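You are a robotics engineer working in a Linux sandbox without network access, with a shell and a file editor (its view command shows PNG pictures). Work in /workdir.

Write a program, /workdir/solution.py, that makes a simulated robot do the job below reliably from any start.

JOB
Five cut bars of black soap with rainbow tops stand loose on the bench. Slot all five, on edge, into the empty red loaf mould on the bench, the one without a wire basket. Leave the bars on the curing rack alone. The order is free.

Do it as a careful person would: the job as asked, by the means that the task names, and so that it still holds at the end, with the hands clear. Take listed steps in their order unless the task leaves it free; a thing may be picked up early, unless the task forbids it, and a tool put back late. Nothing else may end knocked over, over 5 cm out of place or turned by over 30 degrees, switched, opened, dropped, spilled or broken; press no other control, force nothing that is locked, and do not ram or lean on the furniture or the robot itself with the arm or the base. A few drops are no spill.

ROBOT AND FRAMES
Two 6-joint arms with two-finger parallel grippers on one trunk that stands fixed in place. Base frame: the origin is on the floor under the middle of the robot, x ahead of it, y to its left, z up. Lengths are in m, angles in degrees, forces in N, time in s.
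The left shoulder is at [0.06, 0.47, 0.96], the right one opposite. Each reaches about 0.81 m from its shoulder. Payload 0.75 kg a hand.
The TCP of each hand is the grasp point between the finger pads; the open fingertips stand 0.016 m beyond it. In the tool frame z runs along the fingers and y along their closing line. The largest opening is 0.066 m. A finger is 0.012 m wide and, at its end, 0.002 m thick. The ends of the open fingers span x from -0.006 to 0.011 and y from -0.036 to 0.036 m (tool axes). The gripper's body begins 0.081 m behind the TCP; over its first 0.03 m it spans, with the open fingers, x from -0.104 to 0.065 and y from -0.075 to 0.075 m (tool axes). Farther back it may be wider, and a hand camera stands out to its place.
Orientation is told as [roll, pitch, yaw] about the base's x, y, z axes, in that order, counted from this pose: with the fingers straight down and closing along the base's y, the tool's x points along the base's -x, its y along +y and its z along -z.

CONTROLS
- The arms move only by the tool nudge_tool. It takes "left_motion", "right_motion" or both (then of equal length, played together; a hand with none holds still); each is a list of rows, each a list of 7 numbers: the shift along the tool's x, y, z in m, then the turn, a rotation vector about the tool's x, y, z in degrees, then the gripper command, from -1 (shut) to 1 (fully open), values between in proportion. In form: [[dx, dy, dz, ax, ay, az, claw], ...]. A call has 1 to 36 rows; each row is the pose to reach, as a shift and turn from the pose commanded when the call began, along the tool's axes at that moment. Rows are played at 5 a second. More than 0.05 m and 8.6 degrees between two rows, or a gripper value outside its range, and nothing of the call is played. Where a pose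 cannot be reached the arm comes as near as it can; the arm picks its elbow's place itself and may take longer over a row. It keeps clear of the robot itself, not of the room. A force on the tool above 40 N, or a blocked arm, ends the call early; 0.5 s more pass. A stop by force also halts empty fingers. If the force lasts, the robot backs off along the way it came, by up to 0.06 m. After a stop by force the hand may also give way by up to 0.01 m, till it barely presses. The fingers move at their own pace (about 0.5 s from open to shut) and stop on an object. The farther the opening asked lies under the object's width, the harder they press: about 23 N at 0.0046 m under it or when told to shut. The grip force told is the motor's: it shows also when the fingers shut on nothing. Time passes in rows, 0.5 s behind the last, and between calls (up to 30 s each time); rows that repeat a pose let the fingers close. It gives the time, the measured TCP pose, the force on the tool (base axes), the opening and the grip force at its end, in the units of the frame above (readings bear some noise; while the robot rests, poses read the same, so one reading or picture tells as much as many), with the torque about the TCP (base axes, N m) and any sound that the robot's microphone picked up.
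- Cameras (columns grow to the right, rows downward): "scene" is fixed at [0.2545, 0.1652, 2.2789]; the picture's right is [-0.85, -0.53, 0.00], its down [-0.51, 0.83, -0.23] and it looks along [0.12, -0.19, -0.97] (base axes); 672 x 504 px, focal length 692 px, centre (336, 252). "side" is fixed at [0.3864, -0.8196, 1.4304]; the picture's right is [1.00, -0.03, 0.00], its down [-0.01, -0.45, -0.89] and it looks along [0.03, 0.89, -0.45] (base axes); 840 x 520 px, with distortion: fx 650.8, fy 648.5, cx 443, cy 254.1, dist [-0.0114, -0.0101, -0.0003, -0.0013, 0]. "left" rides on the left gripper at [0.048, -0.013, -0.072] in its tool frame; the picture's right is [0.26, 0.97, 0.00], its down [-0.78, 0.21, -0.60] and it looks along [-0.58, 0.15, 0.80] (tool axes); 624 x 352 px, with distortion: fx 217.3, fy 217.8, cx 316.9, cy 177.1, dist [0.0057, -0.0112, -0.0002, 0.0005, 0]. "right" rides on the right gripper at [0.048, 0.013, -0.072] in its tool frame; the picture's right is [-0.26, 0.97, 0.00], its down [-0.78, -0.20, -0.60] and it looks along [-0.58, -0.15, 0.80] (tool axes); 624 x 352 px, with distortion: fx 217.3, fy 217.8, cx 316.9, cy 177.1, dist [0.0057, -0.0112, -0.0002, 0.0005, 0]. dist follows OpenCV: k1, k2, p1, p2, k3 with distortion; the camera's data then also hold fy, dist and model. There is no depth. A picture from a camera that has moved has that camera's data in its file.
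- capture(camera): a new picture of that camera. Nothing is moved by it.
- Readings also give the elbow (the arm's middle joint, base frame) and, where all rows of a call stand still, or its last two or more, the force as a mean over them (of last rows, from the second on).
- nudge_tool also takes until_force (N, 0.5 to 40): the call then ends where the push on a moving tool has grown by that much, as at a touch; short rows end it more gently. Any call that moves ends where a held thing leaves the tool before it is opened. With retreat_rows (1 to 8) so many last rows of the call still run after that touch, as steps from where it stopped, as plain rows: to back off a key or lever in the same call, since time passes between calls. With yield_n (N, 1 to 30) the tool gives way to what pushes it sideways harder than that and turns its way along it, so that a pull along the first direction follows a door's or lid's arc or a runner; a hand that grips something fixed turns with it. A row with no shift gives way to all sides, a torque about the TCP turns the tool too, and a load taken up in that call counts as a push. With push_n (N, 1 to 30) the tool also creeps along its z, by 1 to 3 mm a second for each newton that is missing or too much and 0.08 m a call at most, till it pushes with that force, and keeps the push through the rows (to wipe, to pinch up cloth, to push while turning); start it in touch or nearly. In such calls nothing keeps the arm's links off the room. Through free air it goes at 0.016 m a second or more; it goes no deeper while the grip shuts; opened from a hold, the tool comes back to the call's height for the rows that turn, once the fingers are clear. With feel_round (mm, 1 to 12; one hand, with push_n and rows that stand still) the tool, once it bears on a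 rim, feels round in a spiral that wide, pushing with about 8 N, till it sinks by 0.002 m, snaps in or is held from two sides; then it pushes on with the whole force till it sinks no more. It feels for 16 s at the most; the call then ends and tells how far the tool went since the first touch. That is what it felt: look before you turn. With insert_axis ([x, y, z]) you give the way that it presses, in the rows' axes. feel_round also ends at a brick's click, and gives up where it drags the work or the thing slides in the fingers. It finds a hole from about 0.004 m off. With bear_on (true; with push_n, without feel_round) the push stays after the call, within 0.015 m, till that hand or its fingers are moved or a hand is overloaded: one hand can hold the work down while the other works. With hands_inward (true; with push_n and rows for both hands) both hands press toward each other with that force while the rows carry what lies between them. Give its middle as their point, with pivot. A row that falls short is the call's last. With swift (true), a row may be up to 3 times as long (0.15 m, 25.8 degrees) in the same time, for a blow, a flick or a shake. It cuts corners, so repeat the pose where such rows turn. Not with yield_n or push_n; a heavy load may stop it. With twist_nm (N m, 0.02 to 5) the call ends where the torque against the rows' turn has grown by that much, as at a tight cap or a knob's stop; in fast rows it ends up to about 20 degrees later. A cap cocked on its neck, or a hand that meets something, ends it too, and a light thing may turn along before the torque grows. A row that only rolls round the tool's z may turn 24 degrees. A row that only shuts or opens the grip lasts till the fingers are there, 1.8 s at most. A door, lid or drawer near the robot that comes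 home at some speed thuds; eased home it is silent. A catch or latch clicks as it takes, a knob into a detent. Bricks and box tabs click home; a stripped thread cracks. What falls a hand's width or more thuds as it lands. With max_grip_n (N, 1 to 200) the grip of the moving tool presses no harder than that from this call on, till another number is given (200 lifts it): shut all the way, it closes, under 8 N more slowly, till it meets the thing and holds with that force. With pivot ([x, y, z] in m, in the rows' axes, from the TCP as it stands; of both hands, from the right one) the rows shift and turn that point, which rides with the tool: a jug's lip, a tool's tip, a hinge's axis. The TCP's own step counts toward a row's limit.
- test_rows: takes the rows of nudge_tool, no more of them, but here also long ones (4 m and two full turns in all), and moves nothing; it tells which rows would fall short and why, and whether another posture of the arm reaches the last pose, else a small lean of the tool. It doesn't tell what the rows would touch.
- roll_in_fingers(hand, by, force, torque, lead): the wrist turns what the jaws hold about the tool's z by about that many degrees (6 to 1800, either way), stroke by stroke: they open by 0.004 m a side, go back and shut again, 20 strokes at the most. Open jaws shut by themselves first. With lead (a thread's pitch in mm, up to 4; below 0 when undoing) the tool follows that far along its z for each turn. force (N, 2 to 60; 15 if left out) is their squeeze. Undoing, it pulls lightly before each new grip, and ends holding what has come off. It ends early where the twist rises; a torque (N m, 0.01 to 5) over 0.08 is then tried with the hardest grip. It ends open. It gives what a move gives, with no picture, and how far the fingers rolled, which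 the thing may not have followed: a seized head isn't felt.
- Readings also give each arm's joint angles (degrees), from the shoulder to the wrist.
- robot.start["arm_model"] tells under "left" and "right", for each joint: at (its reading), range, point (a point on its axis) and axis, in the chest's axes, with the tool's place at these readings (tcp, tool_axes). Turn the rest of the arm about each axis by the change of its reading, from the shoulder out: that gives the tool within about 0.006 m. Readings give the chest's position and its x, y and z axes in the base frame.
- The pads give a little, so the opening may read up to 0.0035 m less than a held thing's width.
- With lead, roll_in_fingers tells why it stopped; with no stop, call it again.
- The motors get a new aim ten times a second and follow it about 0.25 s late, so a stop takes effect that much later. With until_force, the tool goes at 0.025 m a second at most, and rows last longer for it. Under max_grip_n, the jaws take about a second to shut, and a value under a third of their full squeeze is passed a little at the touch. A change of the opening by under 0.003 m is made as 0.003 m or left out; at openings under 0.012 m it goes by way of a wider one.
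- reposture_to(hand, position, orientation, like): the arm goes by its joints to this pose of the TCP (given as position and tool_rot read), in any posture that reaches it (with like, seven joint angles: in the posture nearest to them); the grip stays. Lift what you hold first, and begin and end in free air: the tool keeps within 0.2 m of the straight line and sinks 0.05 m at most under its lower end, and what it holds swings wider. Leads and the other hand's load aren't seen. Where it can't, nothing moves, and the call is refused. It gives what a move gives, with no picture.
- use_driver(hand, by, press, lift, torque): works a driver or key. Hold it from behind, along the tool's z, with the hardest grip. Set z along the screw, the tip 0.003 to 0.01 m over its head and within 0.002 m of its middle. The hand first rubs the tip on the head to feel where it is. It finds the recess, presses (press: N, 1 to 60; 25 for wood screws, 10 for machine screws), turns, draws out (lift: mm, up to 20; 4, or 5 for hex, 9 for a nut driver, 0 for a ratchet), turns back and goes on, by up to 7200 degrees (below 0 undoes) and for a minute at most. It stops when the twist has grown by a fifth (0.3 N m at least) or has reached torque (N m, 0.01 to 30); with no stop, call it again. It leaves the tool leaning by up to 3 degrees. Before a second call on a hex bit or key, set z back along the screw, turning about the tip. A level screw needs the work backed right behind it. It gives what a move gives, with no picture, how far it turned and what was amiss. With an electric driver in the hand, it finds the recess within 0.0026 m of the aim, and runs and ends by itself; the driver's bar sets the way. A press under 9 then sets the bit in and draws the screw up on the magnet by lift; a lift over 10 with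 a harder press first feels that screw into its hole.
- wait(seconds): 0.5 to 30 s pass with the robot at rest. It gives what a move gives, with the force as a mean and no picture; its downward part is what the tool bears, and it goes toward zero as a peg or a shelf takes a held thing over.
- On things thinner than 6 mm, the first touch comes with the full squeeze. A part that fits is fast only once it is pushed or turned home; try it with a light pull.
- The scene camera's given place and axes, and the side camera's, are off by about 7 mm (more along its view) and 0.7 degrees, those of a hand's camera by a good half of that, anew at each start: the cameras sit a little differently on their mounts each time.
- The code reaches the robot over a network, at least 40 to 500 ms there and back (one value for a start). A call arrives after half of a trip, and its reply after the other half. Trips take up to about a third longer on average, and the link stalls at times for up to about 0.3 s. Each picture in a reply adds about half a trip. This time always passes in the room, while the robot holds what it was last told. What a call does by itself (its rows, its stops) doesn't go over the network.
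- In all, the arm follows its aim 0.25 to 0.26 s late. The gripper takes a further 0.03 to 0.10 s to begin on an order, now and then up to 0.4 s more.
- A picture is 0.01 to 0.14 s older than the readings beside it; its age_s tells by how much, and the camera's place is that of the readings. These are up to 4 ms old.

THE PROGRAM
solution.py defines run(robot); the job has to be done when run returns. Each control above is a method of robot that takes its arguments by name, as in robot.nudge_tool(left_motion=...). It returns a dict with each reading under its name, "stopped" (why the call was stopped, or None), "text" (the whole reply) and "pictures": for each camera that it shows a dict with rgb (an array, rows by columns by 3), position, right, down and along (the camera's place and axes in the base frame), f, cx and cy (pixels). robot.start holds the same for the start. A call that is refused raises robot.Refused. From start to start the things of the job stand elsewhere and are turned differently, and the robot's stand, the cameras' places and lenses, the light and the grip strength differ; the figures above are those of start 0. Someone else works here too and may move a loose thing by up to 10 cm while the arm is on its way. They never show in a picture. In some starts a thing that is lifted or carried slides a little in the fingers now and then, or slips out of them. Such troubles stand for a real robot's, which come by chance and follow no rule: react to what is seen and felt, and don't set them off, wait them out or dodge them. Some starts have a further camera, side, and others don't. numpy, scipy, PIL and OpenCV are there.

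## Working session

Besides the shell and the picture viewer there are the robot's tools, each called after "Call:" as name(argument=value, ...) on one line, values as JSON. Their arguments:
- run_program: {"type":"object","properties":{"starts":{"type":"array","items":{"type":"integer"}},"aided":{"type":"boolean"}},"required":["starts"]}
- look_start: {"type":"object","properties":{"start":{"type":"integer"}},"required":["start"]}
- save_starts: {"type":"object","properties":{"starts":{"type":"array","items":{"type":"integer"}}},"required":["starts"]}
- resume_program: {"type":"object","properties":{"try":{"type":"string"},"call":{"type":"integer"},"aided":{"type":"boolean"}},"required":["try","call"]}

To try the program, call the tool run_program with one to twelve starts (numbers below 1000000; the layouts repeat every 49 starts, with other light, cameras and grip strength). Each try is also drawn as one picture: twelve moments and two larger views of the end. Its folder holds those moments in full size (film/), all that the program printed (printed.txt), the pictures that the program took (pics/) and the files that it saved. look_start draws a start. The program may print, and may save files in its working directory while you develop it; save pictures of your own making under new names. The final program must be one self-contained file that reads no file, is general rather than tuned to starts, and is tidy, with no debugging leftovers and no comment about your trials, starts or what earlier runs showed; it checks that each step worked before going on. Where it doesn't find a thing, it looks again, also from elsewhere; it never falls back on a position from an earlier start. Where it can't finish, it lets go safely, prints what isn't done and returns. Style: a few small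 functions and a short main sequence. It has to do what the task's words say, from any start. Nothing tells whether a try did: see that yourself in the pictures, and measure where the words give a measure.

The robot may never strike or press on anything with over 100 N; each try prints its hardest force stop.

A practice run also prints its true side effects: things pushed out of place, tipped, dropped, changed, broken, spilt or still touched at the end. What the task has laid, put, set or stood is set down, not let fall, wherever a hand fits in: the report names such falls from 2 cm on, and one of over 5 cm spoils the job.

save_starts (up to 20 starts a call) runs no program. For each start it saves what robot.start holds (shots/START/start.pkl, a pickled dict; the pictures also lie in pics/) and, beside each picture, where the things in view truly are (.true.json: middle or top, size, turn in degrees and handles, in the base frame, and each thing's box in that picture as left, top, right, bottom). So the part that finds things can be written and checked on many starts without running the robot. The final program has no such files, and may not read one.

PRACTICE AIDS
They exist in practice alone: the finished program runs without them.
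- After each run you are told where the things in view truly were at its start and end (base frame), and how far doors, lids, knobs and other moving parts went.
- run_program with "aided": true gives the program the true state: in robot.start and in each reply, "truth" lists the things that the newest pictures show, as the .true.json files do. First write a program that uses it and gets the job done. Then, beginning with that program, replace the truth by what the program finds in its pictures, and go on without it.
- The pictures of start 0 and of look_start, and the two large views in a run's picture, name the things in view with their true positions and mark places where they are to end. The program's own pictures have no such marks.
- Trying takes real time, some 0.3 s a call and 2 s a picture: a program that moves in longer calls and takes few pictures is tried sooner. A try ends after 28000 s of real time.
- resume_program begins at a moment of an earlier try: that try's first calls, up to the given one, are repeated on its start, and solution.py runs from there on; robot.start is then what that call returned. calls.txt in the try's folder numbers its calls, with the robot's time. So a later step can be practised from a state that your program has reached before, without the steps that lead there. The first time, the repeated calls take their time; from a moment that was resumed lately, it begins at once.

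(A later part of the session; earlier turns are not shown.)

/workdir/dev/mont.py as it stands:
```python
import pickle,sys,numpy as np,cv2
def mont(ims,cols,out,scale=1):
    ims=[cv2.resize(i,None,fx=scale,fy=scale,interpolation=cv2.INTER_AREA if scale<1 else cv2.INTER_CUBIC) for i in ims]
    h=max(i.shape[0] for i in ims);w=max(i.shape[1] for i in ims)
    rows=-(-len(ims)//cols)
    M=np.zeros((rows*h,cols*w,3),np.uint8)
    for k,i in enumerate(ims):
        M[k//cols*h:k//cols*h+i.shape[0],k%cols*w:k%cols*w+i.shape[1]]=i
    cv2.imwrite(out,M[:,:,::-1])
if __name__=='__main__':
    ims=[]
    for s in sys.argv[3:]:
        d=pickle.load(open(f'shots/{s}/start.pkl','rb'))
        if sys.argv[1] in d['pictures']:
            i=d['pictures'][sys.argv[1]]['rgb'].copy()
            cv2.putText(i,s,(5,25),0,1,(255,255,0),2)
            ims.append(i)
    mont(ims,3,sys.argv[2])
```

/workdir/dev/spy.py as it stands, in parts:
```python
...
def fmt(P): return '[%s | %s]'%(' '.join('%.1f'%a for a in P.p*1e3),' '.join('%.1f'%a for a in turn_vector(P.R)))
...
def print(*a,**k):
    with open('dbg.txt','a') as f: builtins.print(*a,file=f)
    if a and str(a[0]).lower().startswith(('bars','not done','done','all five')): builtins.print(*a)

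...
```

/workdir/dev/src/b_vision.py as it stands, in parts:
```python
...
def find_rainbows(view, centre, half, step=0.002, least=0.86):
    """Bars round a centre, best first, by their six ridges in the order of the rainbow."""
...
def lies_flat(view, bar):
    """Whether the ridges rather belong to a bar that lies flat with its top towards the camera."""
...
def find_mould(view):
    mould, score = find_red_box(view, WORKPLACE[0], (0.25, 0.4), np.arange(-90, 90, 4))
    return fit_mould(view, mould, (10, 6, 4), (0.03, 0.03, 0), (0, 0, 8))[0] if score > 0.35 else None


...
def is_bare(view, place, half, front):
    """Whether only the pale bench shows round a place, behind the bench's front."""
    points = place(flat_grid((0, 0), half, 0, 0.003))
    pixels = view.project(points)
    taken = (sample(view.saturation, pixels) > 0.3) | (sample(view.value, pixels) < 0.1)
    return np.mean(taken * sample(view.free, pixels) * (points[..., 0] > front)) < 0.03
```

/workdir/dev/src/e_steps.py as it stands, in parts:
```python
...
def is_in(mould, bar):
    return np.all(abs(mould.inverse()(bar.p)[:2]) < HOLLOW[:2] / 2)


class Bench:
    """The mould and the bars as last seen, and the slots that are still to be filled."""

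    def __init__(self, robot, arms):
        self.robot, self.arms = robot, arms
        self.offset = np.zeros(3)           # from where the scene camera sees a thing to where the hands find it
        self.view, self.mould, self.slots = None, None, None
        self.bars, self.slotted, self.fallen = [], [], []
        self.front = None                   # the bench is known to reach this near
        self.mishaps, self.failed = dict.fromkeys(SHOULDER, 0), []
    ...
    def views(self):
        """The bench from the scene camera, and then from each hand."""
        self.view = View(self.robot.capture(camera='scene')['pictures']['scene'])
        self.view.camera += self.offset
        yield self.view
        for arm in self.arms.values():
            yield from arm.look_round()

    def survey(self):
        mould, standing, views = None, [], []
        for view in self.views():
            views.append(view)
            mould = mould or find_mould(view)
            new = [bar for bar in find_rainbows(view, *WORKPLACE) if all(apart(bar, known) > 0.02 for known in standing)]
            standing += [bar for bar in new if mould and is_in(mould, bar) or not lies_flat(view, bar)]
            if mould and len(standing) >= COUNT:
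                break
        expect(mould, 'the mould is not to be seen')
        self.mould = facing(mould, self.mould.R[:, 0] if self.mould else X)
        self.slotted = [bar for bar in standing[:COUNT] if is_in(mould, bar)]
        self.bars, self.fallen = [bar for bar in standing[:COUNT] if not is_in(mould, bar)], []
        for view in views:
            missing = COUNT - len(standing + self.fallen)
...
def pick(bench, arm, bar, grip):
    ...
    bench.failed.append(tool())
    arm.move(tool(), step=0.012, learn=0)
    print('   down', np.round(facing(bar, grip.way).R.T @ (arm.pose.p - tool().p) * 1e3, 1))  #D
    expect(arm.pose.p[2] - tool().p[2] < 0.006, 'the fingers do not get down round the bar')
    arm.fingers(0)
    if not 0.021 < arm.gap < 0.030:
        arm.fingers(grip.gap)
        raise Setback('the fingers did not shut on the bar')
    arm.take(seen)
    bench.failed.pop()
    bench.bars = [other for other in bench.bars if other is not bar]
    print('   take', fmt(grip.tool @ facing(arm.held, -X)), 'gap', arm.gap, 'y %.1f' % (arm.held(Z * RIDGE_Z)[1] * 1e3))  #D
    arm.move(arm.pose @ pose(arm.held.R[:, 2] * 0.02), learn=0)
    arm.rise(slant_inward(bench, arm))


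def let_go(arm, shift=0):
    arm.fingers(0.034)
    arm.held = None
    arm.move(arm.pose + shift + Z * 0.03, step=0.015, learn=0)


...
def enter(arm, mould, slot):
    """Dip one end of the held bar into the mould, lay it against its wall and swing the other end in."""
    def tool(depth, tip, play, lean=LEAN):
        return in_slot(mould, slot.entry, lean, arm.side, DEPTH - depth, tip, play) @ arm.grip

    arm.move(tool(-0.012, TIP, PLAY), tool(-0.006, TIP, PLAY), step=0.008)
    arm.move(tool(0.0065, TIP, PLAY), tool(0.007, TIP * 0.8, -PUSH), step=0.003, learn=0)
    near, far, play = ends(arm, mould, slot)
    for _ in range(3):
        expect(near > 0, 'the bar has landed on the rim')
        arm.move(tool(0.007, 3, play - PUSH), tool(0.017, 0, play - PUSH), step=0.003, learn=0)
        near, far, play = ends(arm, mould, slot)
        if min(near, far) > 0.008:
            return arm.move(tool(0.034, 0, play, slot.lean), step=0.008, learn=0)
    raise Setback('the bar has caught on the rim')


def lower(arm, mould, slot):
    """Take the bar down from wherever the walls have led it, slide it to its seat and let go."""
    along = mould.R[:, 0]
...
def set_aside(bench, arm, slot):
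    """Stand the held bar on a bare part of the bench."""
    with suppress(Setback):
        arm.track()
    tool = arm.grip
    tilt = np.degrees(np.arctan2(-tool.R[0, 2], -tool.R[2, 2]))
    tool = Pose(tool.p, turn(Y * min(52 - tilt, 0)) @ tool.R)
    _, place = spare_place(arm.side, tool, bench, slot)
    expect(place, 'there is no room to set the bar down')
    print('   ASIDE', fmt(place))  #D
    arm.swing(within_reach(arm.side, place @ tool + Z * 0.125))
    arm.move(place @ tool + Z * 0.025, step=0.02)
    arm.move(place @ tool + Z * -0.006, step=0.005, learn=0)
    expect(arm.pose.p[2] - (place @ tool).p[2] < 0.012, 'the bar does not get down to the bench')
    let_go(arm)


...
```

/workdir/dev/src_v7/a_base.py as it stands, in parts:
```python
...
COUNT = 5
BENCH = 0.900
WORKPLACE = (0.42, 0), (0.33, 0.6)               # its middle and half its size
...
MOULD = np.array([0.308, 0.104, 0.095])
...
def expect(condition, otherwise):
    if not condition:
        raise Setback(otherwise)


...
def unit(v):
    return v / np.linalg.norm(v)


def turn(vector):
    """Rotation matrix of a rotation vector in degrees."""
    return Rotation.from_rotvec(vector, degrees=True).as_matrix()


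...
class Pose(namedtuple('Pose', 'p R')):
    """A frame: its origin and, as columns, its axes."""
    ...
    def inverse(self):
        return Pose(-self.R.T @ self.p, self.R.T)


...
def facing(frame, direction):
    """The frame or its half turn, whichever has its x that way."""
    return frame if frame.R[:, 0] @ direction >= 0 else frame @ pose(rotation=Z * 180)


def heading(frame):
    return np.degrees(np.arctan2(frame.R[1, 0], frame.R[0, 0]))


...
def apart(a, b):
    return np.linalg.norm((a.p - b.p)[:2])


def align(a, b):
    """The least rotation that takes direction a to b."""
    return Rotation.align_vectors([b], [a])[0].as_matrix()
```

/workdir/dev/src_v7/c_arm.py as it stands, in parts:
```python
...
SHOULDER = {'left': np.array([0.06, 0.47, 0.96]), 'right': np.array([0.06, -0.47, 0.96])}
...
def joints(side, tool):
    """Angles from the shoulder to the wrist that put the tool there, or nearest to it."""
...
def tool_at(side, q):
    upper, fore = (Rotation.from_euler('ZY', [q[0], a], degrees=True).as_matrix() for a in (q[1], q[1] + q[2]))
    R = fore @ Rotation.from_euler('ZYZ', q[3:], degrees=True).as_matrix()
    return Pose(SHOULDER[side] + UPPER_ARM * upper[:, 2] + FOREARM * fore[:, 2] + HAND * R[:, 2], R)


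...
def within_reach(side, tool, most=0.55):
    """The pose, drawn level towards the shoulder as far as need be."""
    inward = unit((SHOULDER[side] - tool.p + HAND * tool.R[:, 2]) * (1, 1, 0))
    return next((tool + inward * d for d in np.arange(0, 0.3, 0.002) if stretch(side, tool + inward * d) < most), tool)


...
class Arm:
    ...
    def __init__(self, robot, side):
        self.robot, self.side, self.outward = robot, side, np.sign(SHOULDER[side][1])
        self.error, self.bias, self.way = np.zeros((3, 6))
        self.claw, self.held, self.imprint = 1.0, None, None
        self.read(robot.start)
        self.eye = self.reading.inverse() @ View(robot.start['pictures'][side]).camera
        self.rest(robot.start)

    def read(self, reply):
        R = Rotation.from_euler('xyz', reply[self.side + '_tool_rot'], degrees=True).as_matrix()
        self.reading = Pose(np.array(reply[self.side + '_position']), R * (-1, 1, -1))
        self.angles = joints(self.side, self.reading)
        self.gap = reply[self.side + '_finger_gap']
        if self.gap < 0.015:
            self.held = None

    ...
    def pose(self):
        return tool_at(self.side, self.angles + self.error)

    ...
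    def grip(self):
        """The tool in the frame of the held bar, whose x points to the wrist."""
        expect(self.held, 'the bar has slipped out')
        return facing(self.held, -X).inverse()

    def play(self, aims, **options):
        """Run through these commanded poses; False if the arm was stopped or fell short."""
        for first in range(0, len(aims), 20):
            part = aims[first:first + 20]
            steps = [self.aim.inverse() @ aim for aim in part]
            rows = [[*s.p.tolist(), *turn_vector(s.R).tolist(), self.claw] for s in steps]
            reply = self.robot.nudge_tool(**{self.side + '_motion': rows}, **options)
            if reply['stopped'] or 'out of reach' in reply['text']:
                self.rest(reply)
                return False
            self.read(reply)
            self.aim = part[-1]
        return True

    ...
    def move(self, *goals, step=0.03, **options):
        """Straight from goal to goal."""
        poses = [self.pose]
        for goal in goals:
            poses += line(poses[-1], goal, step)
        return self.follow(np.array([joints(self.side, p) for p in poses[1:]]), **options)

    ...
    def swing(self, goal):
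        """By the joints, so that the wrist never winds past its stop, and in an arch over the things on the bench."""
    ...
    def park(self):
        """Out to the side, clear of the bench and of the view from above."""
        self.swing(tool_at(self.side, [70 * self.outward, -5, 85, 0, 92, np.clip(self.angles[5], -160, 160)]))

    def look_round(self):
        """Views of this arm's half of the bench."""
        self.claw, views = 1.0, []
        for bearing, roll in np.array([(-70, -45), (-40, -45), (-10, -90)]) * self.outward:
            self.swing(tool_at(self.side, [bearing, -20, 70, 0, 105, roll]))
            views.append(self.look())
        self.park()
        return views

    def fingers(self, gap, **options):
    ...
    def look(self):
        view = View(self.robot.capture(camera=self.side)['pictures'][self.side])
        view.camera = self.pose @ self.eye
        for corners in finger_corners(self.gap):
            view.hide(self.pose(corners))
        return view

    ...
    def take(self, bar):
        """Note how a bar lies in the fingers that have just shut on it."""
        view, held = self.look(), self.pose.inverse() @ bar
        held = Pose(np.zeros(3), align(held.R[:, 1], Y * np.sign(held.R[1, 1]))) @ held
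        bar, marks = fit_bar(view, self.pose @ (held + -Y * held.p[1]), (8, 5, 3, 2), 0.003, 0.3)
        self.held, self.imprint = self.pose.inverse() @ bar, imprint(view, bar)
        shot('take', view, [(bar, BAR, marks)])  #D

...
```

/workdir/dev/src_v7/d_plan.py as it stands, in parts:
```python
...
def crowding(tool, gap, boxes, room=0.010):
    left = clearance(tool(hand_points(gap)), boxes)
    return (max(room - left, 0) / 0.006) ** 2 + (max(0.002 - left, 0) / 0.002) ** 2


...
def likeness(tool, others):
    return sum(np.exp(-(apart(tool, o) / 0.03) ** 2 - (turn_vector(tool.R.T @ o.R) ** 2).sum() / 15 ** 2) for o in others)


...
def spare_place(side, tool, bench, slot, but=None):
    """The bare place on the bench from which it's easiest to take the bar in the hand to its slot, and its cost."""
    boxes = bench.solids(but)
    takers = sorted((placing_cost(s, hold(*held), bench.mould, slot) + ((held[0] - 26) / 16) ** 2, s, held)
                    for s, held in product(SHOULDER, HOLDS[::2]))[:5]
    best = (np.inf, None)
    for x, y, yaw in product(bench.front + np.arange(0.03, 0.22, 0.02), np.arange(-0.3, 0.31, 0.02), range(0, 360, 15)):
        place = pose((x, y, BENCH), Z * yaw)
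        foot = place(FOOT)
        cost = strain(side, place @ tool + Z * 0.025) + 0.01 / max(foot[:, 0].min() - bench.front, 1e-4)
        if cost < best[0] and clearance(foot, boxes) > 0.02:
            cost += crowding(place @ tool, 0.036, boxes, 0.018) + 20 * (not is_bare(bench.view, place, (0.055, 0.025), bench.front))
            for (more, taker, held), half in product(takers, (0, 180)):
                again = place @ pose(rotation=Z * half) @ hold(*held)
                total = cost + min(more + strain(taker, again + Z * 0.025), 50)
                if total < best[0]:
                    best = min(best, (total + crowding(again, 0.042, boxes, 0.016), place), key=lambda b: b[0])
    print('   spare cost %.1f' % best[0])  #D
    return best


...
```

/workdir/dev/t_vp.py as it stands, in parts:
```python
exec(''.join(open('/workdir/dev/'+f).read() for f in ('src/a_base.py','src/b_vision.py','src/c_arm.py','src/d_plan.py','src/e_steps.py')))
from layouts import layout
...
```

```bash
cd /workdir/dev; cat spy.py draw.py sm.py x_hook.py; cat show.py; ls ../runs | tail -20
```

```text
import pickle
class Spy:
    """Logs every call."""
    def __init__(s,robot):
        s.robot=robot; s.start=robot.start; s.Refused=robot.Refused; s.log=[('start',None,robot.start)]; s.last=dict(robot.start); s.n=0; s.mould=([t for t in robot.start.get('truth',[]) if t['name']=='empty loaf mould'] or [None])[0]
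    def __getattr__(s,name):
        def call(**k):
            r=getattr(s.robot,name)(**k); s.n+=1; s.last.update(r); s.mould=([t for t in r.get('truth',[]) if t['name']=='empty loaf mould'] or [s.mould])[0]; s.log.append((name,k,r))
            if r.get('stopped'): print('   STOP',s.n,r['stopped'])
            extra=[l for l in r.get('text','').split('\n') if l and not l.startswith(('left_','right_','left joints','right joints','chest','clock','force stops'))and 'stops so far' not in l]
            if extra and name!='capture': print('   TEXT',s.n,' '.join(extra)[:200])
            return r
        return call
    def save(s): pickle.dump(s.log,open('log.pkl','wb'))
    def truth(s,name): return [t for t in s.last.get('truth',[]) if t['name']==name]
_shots=[0]
def shot(tag,view,items):
    _shots[0]+=1
    cv2.imwrite('v%03d_%s.jpg'%(_shots[0],tag),overlay(view,items)[:,:,::-1])
def fmt(P): return '[%s | %s]'%(' '.join('%.1f'%a for a in P.p*1e3),' '.join('%.1f'%a for a in turn_vector(P.R)))
def report(arm,tag,slot,mould):
    robot=arm.robot; o=['    ',tag]
    if arm.held: o+=['est',fmt(slot.inverse()@arm.pose@facing(arm.held,-X))]
    B=robot.truth('bar of rainbow soap'); M=[robot.mould] if robot.mould else []
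    if B and M:
        b=min(B,key=lambda t:np.linalg.norm(t['centre']-arm.pose.p+Z*0.02)); m=M[0]
        F=facing(pose(m['centre'],Z*m['yaw']),mould.R[:,0]); q=F.inverse()(b['centre'])
        o+=['true along %d across %d z %d tilt %s yaw %d'%(q[0]*1e3,round(q[1]*1e3*np.sign(F.R[:,1]@slot.R[:,0])),round((b['centre'][2]-0.942)*1e3),b.get('tilt'),(b['yaw']-m['yaw'])%180-90),'M',m['centre'],m['yaw']]
    print(*o)
import builtins
def print(*a,**k):
    with open('dbg.txt','a') as f: builtins.print(*a,file=f)
    if a and str(a[0]).lower().startswith(('bars','not done','done','all five')): builtins.print(*a)

def verdict(robot):
    B=robot.truth('bar of rainbow soap'); M=[robot.mould] if robot.mould else []
    if not (B and M): return
    m=M[0]; F=pose(m['centre'],Z*m['yaw']); o=[]
    for b in B:
        q=F.inverse()(b['centre'])
        o.append('in%d/%d/%d'%(q[0]*1e3,round((b['centre'][2]-0.942)*1e3),b['tilt']) if abs(q[0])<.15 and abs(q[1])<.045 else 'OUT%s/%d'%(b['centre'],b['tilt']))
    m0=[t for t in robot.start['truth'] if t['name']=='empty loaf mould']
    print('VERDICT',*sorted(o),'mould moved',np.round((np.array(m['centre'])-m0[0]['centre'])[:2]*1e3) if m0 else '',m['yaw']-m0[0]['yaw'] if m0 else '')

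def odd_report(arm,edge,tag):
    r=arm.robot
    if 'truth' not in r.start and 'truth' not in r.last: return
    f=r.last.get(arm.side+'_contact_force'); g=r.last.get(arm.side+'_finger_force'); arm.look()
    B=r.truth('bar of rainbow soap')
    if B:
        b=min(B,key=lambda t:np.linalg.norm(t['centre']-edge.p))
        print('     %s tcp'%tag,np.round(edge.inverse()(arm.pose.p)*1e3),'q',np.round(arm.angles),'gap',arm.gap,g,'F',np.round(f),'bar',np.round(edge.inverse()(b['centre'])*1e3),'tilt',b['tilt'])
def overlay(view, items, scale=2):
    im=cv2.resize((np.clip(view.rgb+(1-view.free[...,None])*[0,0,0.12],0,1)**0.7*255).astype(np.uint8),None,fx=scale,fy=scale,interpolation=cv2.INTER_CUBIC)
    def P(q): return tuple(int(round(a)) for a in ((q+0.5)*scale-0.5)*16)
    for frame,size,marks in items:
        C=box_corners(size)
        for a,b in product(C,C):
            if np.count_nonzero(a-b)==1 and (b-a).sum()>0:
                U=view.project(frame(np.linspace(a,b,12)))
                for u,v in zip(U,U[1:]): cv2.line(im,P(u),P(v),(0,255,255),1,cv2.LINE_AA,4)
        if marks is not None:
            for m in marks: cv2.circle(im,P(m[3:5]),32,(255,255,0),-1,cv2.LINE_AA,4)
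    return im
import sys,glob,re
for d in sorted(glob.glob('/workdir/runs/%s_*'%sys.argv[1]),key=lambda d:int(d.split('start')[1])):
    try: L=open(d+'/dbg.txt').read().split('\n')
    except FileNotFoundError: print(d,'no dbg'); continue
    o=[d.split('/')[-1]]
    for l in L:
        w=l.split()
        if not w: continue
        if w[0]=='PLAN': o.append('|'+w[1][0]+('' if 'direct' in l else 'RELAY'))
        elif w[0]=='SURVEY':
            t='(%s)'%'/'.join(re.findall(r'(?:loose|in|flat) (\d)',l)).replace('/0)',')')
            if o[-1]!=t: o.append(t)
        elif w[0]=='STOP': o.append('STOP%s:%s'%(w[1],'slip' if 'left the tool' in l else ' '.join(w[6:10])))
        elif w[0]=='Setback:': o.append('<'+' '.join(w[1:])+'>')
        elif w[0] in('ASIDE','RAISE','STROKE','UPSET'): o.append(w[0])
        elif w[0]=='left': o.append('ok')
        elif w[0]=='VERDICT': o.append('\n    '+l)
    print(*o)
def upset(bench,rng,mode):
    """Test helper: take a bar and leave it flat (F), on end (E) or against the mould (M)."""
    c=[(best_grip(side,tilt,0.06,b,bench.solids(but=b))+(b,)) for b in bench.bars for side in SHOULDER for tilt in ((45,) if mode=='E' else (18,32))]
    cost,grip,bar=min(c,key=lambda c:c[0]+rng.uniform(0,2)); arm=bench.arms[grip.side]
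    pick(bench,arm,bar,grip)
    S=bench.solids()
    for n in range(30000):
        if mode=='M':
            s=rng.choice([-1,1]); b=bench.mould@pose((rng.uniform(-.13,.13),s*(0.095+n*1e-6),0),Z*(rng.choice([0,180])+rng.uniform(-6,6))); mid=b.p; T=b@arm.grip+Z*-0.002
            if strain(arm.side,T+Z*0.04)<1 and mid[0]>bench.front+0.05 and clearance(b(FOOT),S[1:])>0.03 and clearance(T(hand_points(0.036)),S)>0.002: break
            continue
        R=turn(Z*rng.uniform(0,360))@(turn(Y*-68) if mode=='E' else turn(X*rng.choice([-40,40])))
        mid=np.array([bench.front+rng.uniform(0.085,0.22),rng.uniform(-0.4,0.4),0]); b=Pose(mid-R@(Z*0.035),R)
        b=b+Z*(BENCH+0.001-b(box_corners(BAR))[:,2].min()); T=b@arm.grip
        if clearance(np.array([[*mid[:2],BENCH]]),S)>0.08-n*1e-6 and strain(arm.side,T+Z*0.04)<1 and T(hand_points(0.05))[:,2].min()>BENCH+0.008 and clearance(T(hand_points(0.066)),S)>0.012 and is_bare(bench.view,pose((*mid[:2],BENCH)),(0.06,0.06),bench.front): break
    else: raise Setback('no place')
    print('UPSET',mode,np.round(mid,3))
    arm.swing(within_reach(arm.side,T+Z*0.12)); arm.move(T+Z*0.02); arm.move(T,step=0.006)
    if mode=='M':
        let_go(arm); arm.rise(); arm.park(); bench.survey()
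        b=min(bench.bars,key=lambda o:apart(o,b)); w=-s*bench.mould.R[:,1]
        return stroke(bench,b.p-w*0.035+Z*0.006,w*(abs(bench.mould.inverse()(b.p)[1])-0.065+0.018),[(b+w*0.03,BAR_BOX)]+bench.solids(but=b))
    arm.fingers(OPEN); arm.held=None
    arm.move(arm.pose@pose(Z*-0.05)+Z*0.02,step=0.015)
_todo=list(MODES)
def HOOK(bench):
    if bench.front is None or not _todo or len(bench.bars)>AT or any(a.held for a in bench.arms.values()): return
    if AT==5 and not _todo[1:]: pass
    rng=np.random.default_rng(int(abs(bench.mould.p[0])*1e6)+len(_todo))
    while _todo:
        clear_and_look(bench)
        if bench.bars: attempt(upset,bench,rng,_todo[0])
        _todo.pop(0)
    print('STATE',bench.robot.n,dict(arms={s:(a.error.tolist(),a.eye.p.tolist(),a.eye.R.tolist()) for s,a in bench.arms.items()},offset=bench.offset.tolist(),front=float(bench.front)))
import sys,glob,cv2
sys.path.insert(0,'/workdir/dev')
from mont import mont
run=glob.glob('/workdir/runs/%s*'%sys.argv[1])[0]; f=sorted(glob.glob(run+'/v*.jpg'))
sel=[x for x in f if any(a in x.split('/')[-1] for a in sys.argv[2].split(','))]
a,b=(int(x) for x in sys.argv[3].split(':')) if len(sys.argv)>3 else (0,99)
ims=[]
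for x in sel[a:b]:
    i=cv2.imread(x)[:,:,::-1].copy(); i=cv2.resize(i,None,fx=704/i.shape[0],fy=704/i.shape[0]); cv2.putText(i,x.split('/')[-1],(10,40),0,1.3,(255,255,0),3); ims.append(i)
mont(ims,3 if len(ims)>4 else 2,'/tmp/z.png',0.5 if len(ims)>4 else 0.7)
036_start34
036_start36
036_start38
037_start11
037_start16
037_start2
037_start22
037_start27
037_start6
038_start27
039_start27
040_start16
041_start16
042_start2
042_start22
042_start7
042_start9
043_start12
043_start5
043_start8
```

```bash
cd /workdir/dev; cat t_slips.py | head -40; for r in 034 035 036 037 042 043; do python3 sm.py $r | cut -c1-330; done
```

```text
import pickle,glob,numpy as np,sys
seen=set()
for f in sorted(glob.glob('/workdir/runs/*/log.pkl')):
    try: L=pickle.load(open(f,'rb'))
    except Exception: continue
    for i,(n,k,r) in enumerate(L):
        if r.get('stopped') and 'left the tool' in r['stopped']:
            side='left' if 'left hand' in r['stopped'] else 'right'
            p=np.array(r[side+'_position'])
            after=None
            for n2,k2,r2 in L[i+1:]:
                if n2=='capture' and k2['camera']=='scene' and 'truth' in r2: after=r2['truth']; break
            m=[t for t in (after or []) if t['name']=='empty loaf mould']
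            B=[t for t in (after or []) if t['name']=='bar of rainbow soap']
            b=min(B,key=lambda t:np.linalg.norm(np.array(t['centre'])[:2]-p[:2])) if B else None
            odd=[(t['centre'],t['tilt']) for t in B if t['tilt']>3]
            print(f.split('/')[3],i,side,np.round(p,3),'n',len(B),'nearest',b and (b['centre'],b['tilt']),'odd',odd,'M',m and m[0]['centre'][:2])
034_start0 (5/0/0) |r ok (4/1/0) |r ok (3/2/0) |r STOP111:slip <the bar has slipped out> (2/2/0) |l ok (1/3/0) |l <the bar has caught on the rim> (0/3/0) <the slot is out of reach with this grip> (0/3/0) <the slot is out of reach with this grip> (0/3/0) ASIDE (1/3/0) |l <the bar has caught on the rim> (0/3/0) <the slot is out of
    VERDICT OUT[0.505, -0.131, 0.944]/90 in-18/0/0 in-45/0/0 in43/0/0 in7/0/0 mould moved [-1.  1.] -1.0
034_start9 (5/0/0) |r <the mould is not where it was> (4/0/0) <the mould is not where it was> (4/0/0) <the mould is not where it was> (4/0/0) ASIDE (5/0/0) |l ok (4/1/0) |l ok (3/2/0) |r <the mould is not where it was> (2/2/0) <the mould is not where it was> (2/2/0) <the mould is not where it was> (2/2/0) ASIDE (3/2/0) |r <the m
    VERDICT in-27/0/0 in-52/0/0 in46/0/0 in9/0/0 in94/0/0 mould moved [ 2. -3.] 1.0
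034_start38 (5/0/0) |r <the bar has caught on the rim> (4/0/0) ok (4/1/0) |l <the bar has caught on the rim> (3/1/0) <the bar has caught on the rim> (3/1/0) <the bar has caught on the rim> (3/1/0) ASIDE (4/1/0) |r <the bar has caught on the rim> (3/1/0) <the bar has caught on the rim> (3/1/0) <the bar has caught on the rim> (3/1
    VERDICT OUT[0.321, -0.302, 0.936]/0 OUT[0.327, 0.247, 0.936]/0 OUT[0.328, 0.096, 0.936]/0 in-14/0/0 in40/-23/90 mould moved [-4. 22.] -4.0
034_start44 (5/0/0) |r ok (4/1/0) |r ok (3/2/0) |r ok (2/3/0) |l <the mould is not where it was> (1/3/0) <the mould is not where it was> (1/3/0) <the mould is not where it was> (1/3/0) ASIDE (2/3/0) |l <the mould is not where it was> (1/3/0) <the mould is not where it was> (1/3/0) <the mould is not where it was> (1/3/0) ASIDE (2
    VERDICT in-11/0/0 in-45/0/0 in-96/0/0 in15/0/0 in41/0/0 mould moved [0. 0.] 0.0
035_start10 (5/0/0) |l ok (4/1/0) |l ok (3/2/0) |rRELAY ASIDE (3/2/0) |l ok (2/3/0) |rRELAY ASIDE (2/3/0) |l ok (1/4/0) |rRELAY ASIDE (1/4/0) |l <NOMOULD> <NOMOULD> <NOMOULD> <the mould is not where it was> <NOMOULD> <NOMOULD> <NOMOULD> <the mould is not where it was> <NOMOULD> <NOMOULD> <NOMOULD> <the mould is not where it was>
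    VERDICT in-12/0/0 in-49/0/0 in-95/0/0 in24/0/0 in62/0/0 mould moved [1. 2.] 0.0
035_start21 (5/0/0) |r ok (4/1/0) |r ok (3/2/0) |r <the bar has caught on the rim> <the slot is out of reach with this grip> <the slot is out of reach with this grip> ASIDE (3/2/0) |l <the fingers do not get down round the bar> (3/2/0) |l ok (2/3/0) |l <the fingers do not get down round the bar> (2/3/0) |l <the fingers do not ge
    VERDICT OUT[0.418, 0.015, 0.936]/0 OUT[0.44, -0.301, 0.936]/0 in-4/-1/0 in40/0/4 in75/-1/0 mould moved [1. 0.] 0.0
035_start34 (5/0/0) |l ok (4/1/0) |l ok (3/2/0) |rRELAY ASIDE (3/2/0) |l ok (2/3/0) |l ok (1/4/0) |rRELAY ASIDE (1/4/0) |l <the bar has caught on the rim> <the bar has caught on the rim> <the bar has caught on the rim> ASIDE (1/4/0) |l ok (0/5/0) 
    VERDICT in-13/0/0 in-50/0/0 in-95/0/0 in29/0/0 in62/0/0 mould moved [-1.  0.] 0.0
035_start38 (5/0/0) |r ok (4/1/0) |l <the bar has caught on the rim> <the slot is out of reach with this grip> <the slot is out of reach with this grip> ASIDE (4/1/0) |r ok (3/2/0) |r ok (2/3/0) |r ok (1/4/0) |l <the bar has caught on the rim> <the bar has caught on the rim> <the bar has caught on the rim> ASIDE (1/4/0) |r <the 
    VERDICT in-10/0/0 in-41/0/0 in-97/0/0 in16/0/0 in42/0/0 mould moved [ 1. -3.] 1.0
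036_start21 (5/0/0) |r ok (4/1/0) |r ok (3/2/0) |r ok (2/3/0) |l <the bar has caught on the rim> ok (1/4/0) |l ok (0/5/0) 
    VERDICT in-48/0/0 in-95/0/0 in48/0/0 in8/0/0 in96/0/0 mould moved [ 0. -4.] -2.0
036_start34 (5/0/0) |l STOP45:slip <the bar has slipped out> (5/0/0) |rRELAY ASIDE (5/0/0) |l ok (4/1/0) |l ok (3/2/0) |l ok (2/3/0) |l <the fingers do not get down round the bar> (2/3/0) |l <the fingers do not get down round the bar> (2/3/0) |rRELAY ASIDE (2/3/0) |l ok (1/4/0) |l <the fingers do not get down round the bar> (1/4
    VERDICT OUT[0.383, 0.206, 0.936]/0 in-13/0/0 in-48/0/0 in23/0/0 in61/0/0 mould moved [-4. 62.] 13.0
036_start36 (5/0/0) |l ok (4/1/0) |l ok (3/2/0) |l STOP120:slip <the bar has slipped out> (2/2/0) |l ok (1/3/0) |rRELAY ASIDE (1/3/0) |l ok (0/4/0) 
    VERDICT OUT[0.219, -0.026, 0.082]/180 in-1/0/0 in-48/0/0 in-93/0/0 in44/0/0 mould moved [0. 1.] 0.0
036_start38 (5/0/0) |r ok (4/1/0) |r ok (3/2/0) |r ok (2/3/0) |lRELAY ASIDE (2/3/0) |r ok (1/4/0) |l ok (0/5/0) 
    VERDICT in-10/0/0 in-45/0/0 in-94/0/0 in15/0/0 in41/0/0 mould moved [ 0. -1.] 0.0
037_start2 (5/0/0) <a bar is not where it was> <a bar is not where it was> <a bar is not where it was>
037_start6 (5/0/0) <no place> <a bar is not where it was> <a bar is not where it was>
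037_start11 (5/0/0) <no place>
037_start16 (5/0/0) <no place>
037_start22 (5/0/0) <no place>
037_start27 (5/0/0) <no place>
042_start2 (5/0/0) |r ok (4/1/0) |r ok (3/2/0) |r ok (2/3/0) UPSET (1/3/1) UPSET (1/3/1) |l <a bar is not where it was> (1/3/1) |l <a bar is not where it was> (0/3/2) STROKE (1/3/1) |l <a bar is not where it was> (0/3/2) RAISE (1/3/1) |l ok (1/4/0) |l <a bar is not where it was> (0/4/1) STROKE (0/4/0) 
    VERDICT OUT[0.294, 0.447, 0.913]/90 in-48/0/0 in-91/0/0 in0/0/0 in45/0/0 mould moved [ 0. -1.] 0.0
042_start7 (5/0/0) |l ok (4/1/0) |l STOP75:slip <the bar has slipped out> (3/1/1) |l ok (2/2/1) UPSET (1/2/2) UPSET (0/2/3) <there is no room to raise the bar> (0/2/3) <there is no room to raise the bar> (0/2/3) STROKE (0/2/3) <there is no room to raise the bar> (0/2/3) <there is no room to raise the bar> (0/2/3) RAISE <the hand
    VERDICT OUT[0.4, -0.088, 0.913]/90 in-48/0/0 in-94/0/0 in0/0/0 in43/0/0 mould moved [0. 1.] 0.0
042_start9 (5/0/0) |r ok (4/1/0) |r ok (3/2/0) |r ok (2/3/0) UPSET (1/3/1) UPSET (0/3/2) STROKE (0/3/2) RAISE (1/3/1) |l ok (0/4/1) STROKE (0/4/1) RAISE (1/4/0) |r ok (0/5/0) 
    VERDICT in-26/0/0 in-52/0/0 in11/0/0 in48/0/0 in95/0/0 mould moved [ 0. -1.] 0.0
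042_start22 (5/0/0) |r ok (4/1/0) |r ok (3/2/0) |l ok (2/3/0) UPSET (1/3/1) UPSET (0/3/2) RAISE (1/3/1) |r ok (0/4/1) STROKE (1/4/0) |l <a bar is not where it was> (0/4/1) RAISE (1/4/0) |l ok (0/5/0) 
    VERDICT in-1/0/0 in-48/0/0 in-92/0/0 in46/0/0 in96/0/0 mould moved [ 1. -1.] 360.0
043_start5 (5/0/0) |l ok (4/1/0) |l ok (3/2/0) |r ok (2/3/0) |r ok (1/4/0) <no place> ASIDE (1/4/0) |r ok (0/5/0) 
    VERDICT in-16/0/0 in-41/0/0 in10/0/0 in45/0/0 in96/0/0 mould moved [ 0. -1.] 0.0
043_start8 (5/0/0) |l ok (4/1/0) |l ok (3/2/0) |r ok (2/3/0) |r ok (1/3/0) <no place> ASIDE (1/3/0) |r ok (0/3/0) 
    VERDICT in-47/0/0 in-9/0/0 in-93/0/0 in17/0/0 in43/0/0 mould moved [ 0. -1.] 0.0
043_start12 (5/0/0) |l ok (4/0/0) |l ok (3/1/0) |r ok (2/2/0) |r ok (1/3/0) <no place> ASIDE (1/3/0) |r <the bar has caught on the rim> ok (0/3/0) 
    VERDICT in-47/0/0 in-93/0/0 in1/0/0 in47/0/0 in94/0/0 mould moved [0. 1.] 2.0
```

```bash
cd /workdir/dev; cp -r src src_v8; python3 - <<'E'
import re
def sub(f,a,b):
    s=open(f).read(); assert s.count(a)==1,(f,a,s.count(a)); open(f,'w').write(s.replace(a,b))
# refused rows
sub('src/c_arm.py',"""            reply = self.robot.nudge_tool(**{self.side + '_motion': rows}, **options)
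""","""            try:
                reply = self.robot.nudge_tool(**{self.side + '_motion': rows}, **options)
            except self.robot.Refused:
                return False
""")
sub('src/c_arm.py',"self.claw, self.held, self.imprint = 1.0, None, None","self.claw, self.held, self.imprint, self.origin = 1.0, None, None, None")
sub('src/c_arm.py','''    def look_round(self):
        """Views of this arm's half of the bench."""
        self.claw, views = 1.0, []
        for bearing, roll in np.array([(-70, -45), (-40, -45), (-10, -90)]) * self.outward:
            self.swing(tool_at(self.side, [bearing, -20, 70, 0, 105, roll]))
            views.append(self.look())
        self.park()
        return views
''','''    def look_from(self, tools):
        self.claw, views = 1.0, []
        for tool in tools:
            self.swing(tool)
            views.append(self.look())
        self.park()
        return views

    def look_round(self):
        """Views of this arm's half of the bench."""
        return self.look_from(tool_at(self.side, [bearing, -20, 70, 0, 105, roll])
                              for bearing, roll in np.array([(-70, -45), (-40, -45), (-10, -90)]) * self.outward)

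    def look_down(self, point):
        """A view from as nearly over a point as the arm reaches."""
        tool = pose(point + Z * 0.2, Z * heading(Pose(point, np.outer(point - SHOULDER[self.side], X)))) @ pose(rotation=Y * 144)
        return self.look_from([within_reach(self.side, tool @ pose(rotation=Z * 160 * self.outward), 0.53)])
''')
E
cat > t_down.py <<'E'
import glob,json,sys
exec(''.join(open(f).read() for f in sorted(glob.glob('src/[a-f]_*.py'))))
eye=Pose(np.array([0.048,-0.013,-0.072]),np.array([[0.26,0.97,0],[-0.78,0.21,-0.6],[-0.58,0.15,0.8]]).T)
for x,y in product((0.33,0.45,0.6),(-0.2,0,0.2)):
    side='left' if y>=0 else 'right'; o=np.sign(SHOULDER[side][1]); point=np.array([x,y,BENCH+0.095])
    for roll in (0,160,-160):
        tool = pose(point + Z * 0.2, Z * heading(Pose(point, np.outer(point - SHOULDER[side], X)))) @ pose(rotation=Y * 144)
        t=within_reach(side, tool @ pose(rotation=Z * roll * o), 0.53)
        e=eye if side=='left' else Pose(eye.p*(1,-1,1),eye.R*np.array([[-1,1,1],[1,-1,-1],[1,1,1]]))
        c=t@e
        print(x,y,roll,np.round(joints(side,t)),np.round(c.p-point,2),np.round(c.R[:,2],2))
E
python3 t_down.py
```

```text
0.33 -0.2 0 [45. -4. 76.  0. 72. -0.] [-0.07 -0.05  0.23] [ 0.77  0.56 -0.31]
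0.33 -0.2 160 [  45.   -4.   76.    0.   72. -160.] [ 0.01 -0.03  0.28] [-0.19  0.29 -0.94]
0.33 -0.2 -160 [ 45.  -4.  76.   0.  72. 160.] [-0.    0.    0.29] [ 0.03 -0.05 -1.  ]
0.33 0 0 [-60.  13.  58.  -0.  73.   0.] [-0.09  0.13  0.23] [ 0.6  -0.74 -0.31]
0.33 0 160 [-60.  13.  58.   0.  73. 160.] [-0.02  0.09  0.28] [-0.26 -0.23 -0.94]
0.33 0 -160 [ -60.   13.   58.    0.   73. -160.] [-0.04  0.06  0.29] [ 0.04  0.04 -1.  ]
0.33 0.2 0 [-45.  -4.  76.  -0.  72.   0.] [-0.07  0.05  0.23] [ 0.77 -0.56 -0.31]
0.33 0.2 160 [-45.  -4.  76.   0.  72. 160.] [0.01 0.03 0.28] [-0.19 -0.29 -0.94]
0.33 0.2 -160 [ -45.   -4.   76.    0.   72. -160.] [-0.   -0.    0.29] [ 0.03  0.05 -1.  ]
0.45 -0.2 0 [35. 13. 58.  0. 73. -0.] [-0.08 -0.04  0.23] [ 0.86  0.41 -0.31]
0.45 -0.2 160 [  35.   13.   58.    0.   73. -160.] [ 0.   -0.03  0.28] [-0.13  0.32 -0.94]
0.45 -0.2 -160 [ 35.  13.  58.   0.  73. 160.] [-0.01 -0.    0.29] [ 0.02 -0.05 -1.  ]
0.45 0 0 [-50.  13.  58.  -0.  73.   0.] [-0.15  0.16  0.23] [ 0.72 -0.63 -0.31]
0.45 0 160 [-50.  13.  58.   0.  73. 160.] [-0.07  0.13  0.28] [-0.22 -0.27 -0.94]
0.45 0 -160 [ -50.   13.   58.    0.   73. -160.] [-0.1   0.11  0.29] [ 0.04  0.05 -1.  ]
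0.45 0.2 0 [-35.  13.  58.  -0.  73.   0.] [-0.08  0.04  0.23] [ 0.86 -0.41 -0.31]
0.45 0.2 160 [-35.  13.  58.   0.  73. 160.] [0.   0.03 0.28] [-0.13 -0.32 -0.94]
0.45 0.2 -160 [ -35.   13.   58.    0.   73. -160.] [-0.01  0.    0.29] [ 0.02  0.05 -1.  ]
0.6 -0.2 0 [27. 13. 58.  0. 73. -0.] [-0.2  -0.09  0.23] [ 0.91  0.29 -0.31]
0.6 -0.2 160 [  27.   13.   58.    0.   73. -160.] [-0.12 -0.09  0.28] [-0.09  0.34 -0.94]
0.6 -0.2 -160 [ 27.  13.  58.   0.  73. 160.] [-0.13 -0.06  0.29] [ 0.01 -0.06 -1.  ]
0.6 0 0 [-41.  13.  58.   0.  73.  -0.] [-0.26  0.21  0.23] [ 0.81 -0.5  -0.31]
0.6 0 160 [-41.  13.  58.   0.  73. 160.] [-0.18  0.19  0.28] [-0.17 -0.3  -0.94]
0.6 0 -160 [ -41.   13.   58.    0.   73. -160.] [-0.19  0.16  0.29] [ 0.03  0.05 -1.  ]
0.6 0.2 0 [-27.  13.  58.  -0.  73.   0.] [-0.2   0.09  0.23] [ 0.91 -0.29 -0.31]
0.6 0.2 160 [-27.  13.  58.   0.  73. 160.] [-0.12  0.09  0.28] [-0.09 -0.34 -0.94]
0.6 0.2 -160 [ -27.   13.   58.    0.   73. -160.] [-0.13  0.06  0.29] [ 0.01  0.06 -1.  ]
```

```bash
cd /workdir/dev; python3 - <<'E'
def sub(f,a,b):
    s=open(f).read(); assert s.count(a)==1,(f,a,s.count(a)); open(f,'w').write(s.replace(a,b))
sub('src/c_arm.py','''        tool = pose(point + Z * 0.2, Z * heading(Pose(point, np.outer(point - SHOULDER[self.side], X)))) @ pose(rotation=Y * 144)
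        return self.look_from([within_reach(self.side, tool @ pose(rotation=Z * 160 * self.outward), 0.53)])
''','''        tool = Pose(point + Z * 0.2, align(X, unit((point - SHOULDER[self.side]) * (1, 1, 0))) @ turn(Y * 144))
        return self.look_from([within_reach(self.side, tool @ pose(rotation=Z * -160 * self.outward))])
''')
sub('src/e_steps.py','''class Bench:
''','''def find_standing(view, mould):
    """The bars that are on edge, on the bench and in the mould, whose walls may hide a ridge."""
    loose = [bar for bar in find_rainbows(view, *WORKPLACE) if not is_in(mould, bar) and not lies_flat(view, bar)]
    return loose + [bar for bar in find_rainbows(view, mould.p, (0.17, 0.17), least=0.75) if is_in(mould, bar)]


class Bench:
''')
sub('src/e_steps.py','''        yield self.view
        for arm in self.arms.values():
            yield from arm.look_round()

    def survey(self):
        mould, standing, views = None, [], []
        for view in self.views():
            views.append(view)
            mould = mould or find_mould(view)
            new = [bar for bar in find_rainbows(view, *WORKPLACE) if all(apart(bar, known) > 0.02 for known in standing)]
            standing += [bar for bar in new if mould and is_in(mould, bar) or not lies_flat(view, bar)]
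            if mould and len(standing) >= COUNT:
                break
        expect(mould, 'the mould is not to be seen')
        self.mould = facing(mould, self.mould.R[:, 0] if self.mould else X)
        self.slotted''','''        yield self.view
        if self.slots:
            yield from self.arms['left' if self.mould.p[1] > 0 else 'right'].look_down(self.mould(Z * MOULD[2]))
        for arm in self.arms.values():
            yield from arm.look_round()

    def survey(self):
        mould, standing, views = None, [], []
        for view in self.views():
            views.append(view)
            mould = mould or find_mould(view)
            if mould:
                self.mould = facing(mould, self.mould.R[:, 0] if self.mould else X)
                standing += [bar for bar in find_standing(view, mould) if all(apart(bar, known) > 0.02 for known in standing)]
            if len(standing) >= COUNT:
                break
        expect(mould, 'the mould is not to be seen')
        self.slotted''')
sub('src/e_steps.py','''    _, place = spare_place(arm.side, tool, bench, slot)
    expect(place, 'there is no room to set the bar down')
    print('   ASIDE', fmt(place))  #D
    arm.swing(within_reach(arm.side, place @ tool + Z * 0.125))
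    arm.move(place @ tool + Z * 0.025, step=0.02)
    arm.move(place @ tool + Z * -0.006, step=0.005, learn=0)
    expect(arm.pose.p[2] - (place @ tool).p[2] < 0.012, 'the bar does not get down to the bench')
    let_go(arm)
''','''    for _ in range(3):
        goal = (spare_place(arm.side, tool, bench, slot)[1] or arm.origin) @ tool
        print('   ASIDE', fmt(goal @ tool.inverse()))  #D
        arm.swing(within_reach(arm.side, goal + Z * 0.125))
        arm.move(goal + Z * 0.025, step=0.02)
        arm.move(goal + Z * -0.006, step=0.005, learn=0)
        if arm.pose.p[2] - goal.p[2] < 0.012:
            break
        bench.failed.append(goal)
    let_go(arm)
''')
sub('src/e_steps.py','''    arm.take(seen)
''','''    arm.take(seen)
    arm.origin = facing(seen, grip.way)
''')
sub('src/d_plan.py','''            cost += crowding(place @ tool, 0.036, boxes, 0.018) + 20 * (not is_bare(bench.view, place, (0.055, 0.025), bench.front))
''','''            cost += crowding(place @ tool, 0.036, boxes, 0.018) + 6 * likeness(place @ tool, bench.failed)
            cost += 20 * (not is_bare(bench.view, place, (0.055, 0.025), bench.front))
''')
E
cat t_in.py; ./build.sh
```

```text
exec(open('/workdir/dev/replay.py').read())
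from multiprocessing import Pool
P=builtins.print
def one(run):
    out=[]; L=load(run); seen=set(); M=None
    for i,(n,k,r) in enumerate(L):
        M=([t for t in r.get('truth',[]) if t['name']=='empty loaf mould'] or [M])[0]
        if n=='capture' and k['camera']=='scene' and 'truth' in r and M:
            F=pose(M['centre'],Z*M['yaw'])
            T=[t for t in r['truth'] if t['name'].startswith('bar of rain') and is_in(F,pose(t['centre'])) and t['centre'][2]>0.9]
            if len(T) in seen: continue
            seen.add(len(T)); v=View(r['pictures']['scene']); m=find_mould(v)
            if m: out.append((run,i,len(T),[sum(is_in(m,b) for b in find_rainbows(v,m.p,(0.16,0.16),least=l)) for l in (0.86,0.78,0.72,0.66,0.6)]))
    return out
runs=[r.split('/')[-2] for r in glob.glob('/workdir/runs/0[34][1-6]_*/log.pkl')]
O=sum(Pool(2).map(one,runs),[])
D=np.array([np.array(o[3])-o[2] for o in O]); P(len(O),'under',(D<0).sum(0),'over',(D>0).sum(0))
for o in O:
    if any(np.array(o[3][2:4])!=o[2]): P(o)
1317 ../solution.py
```

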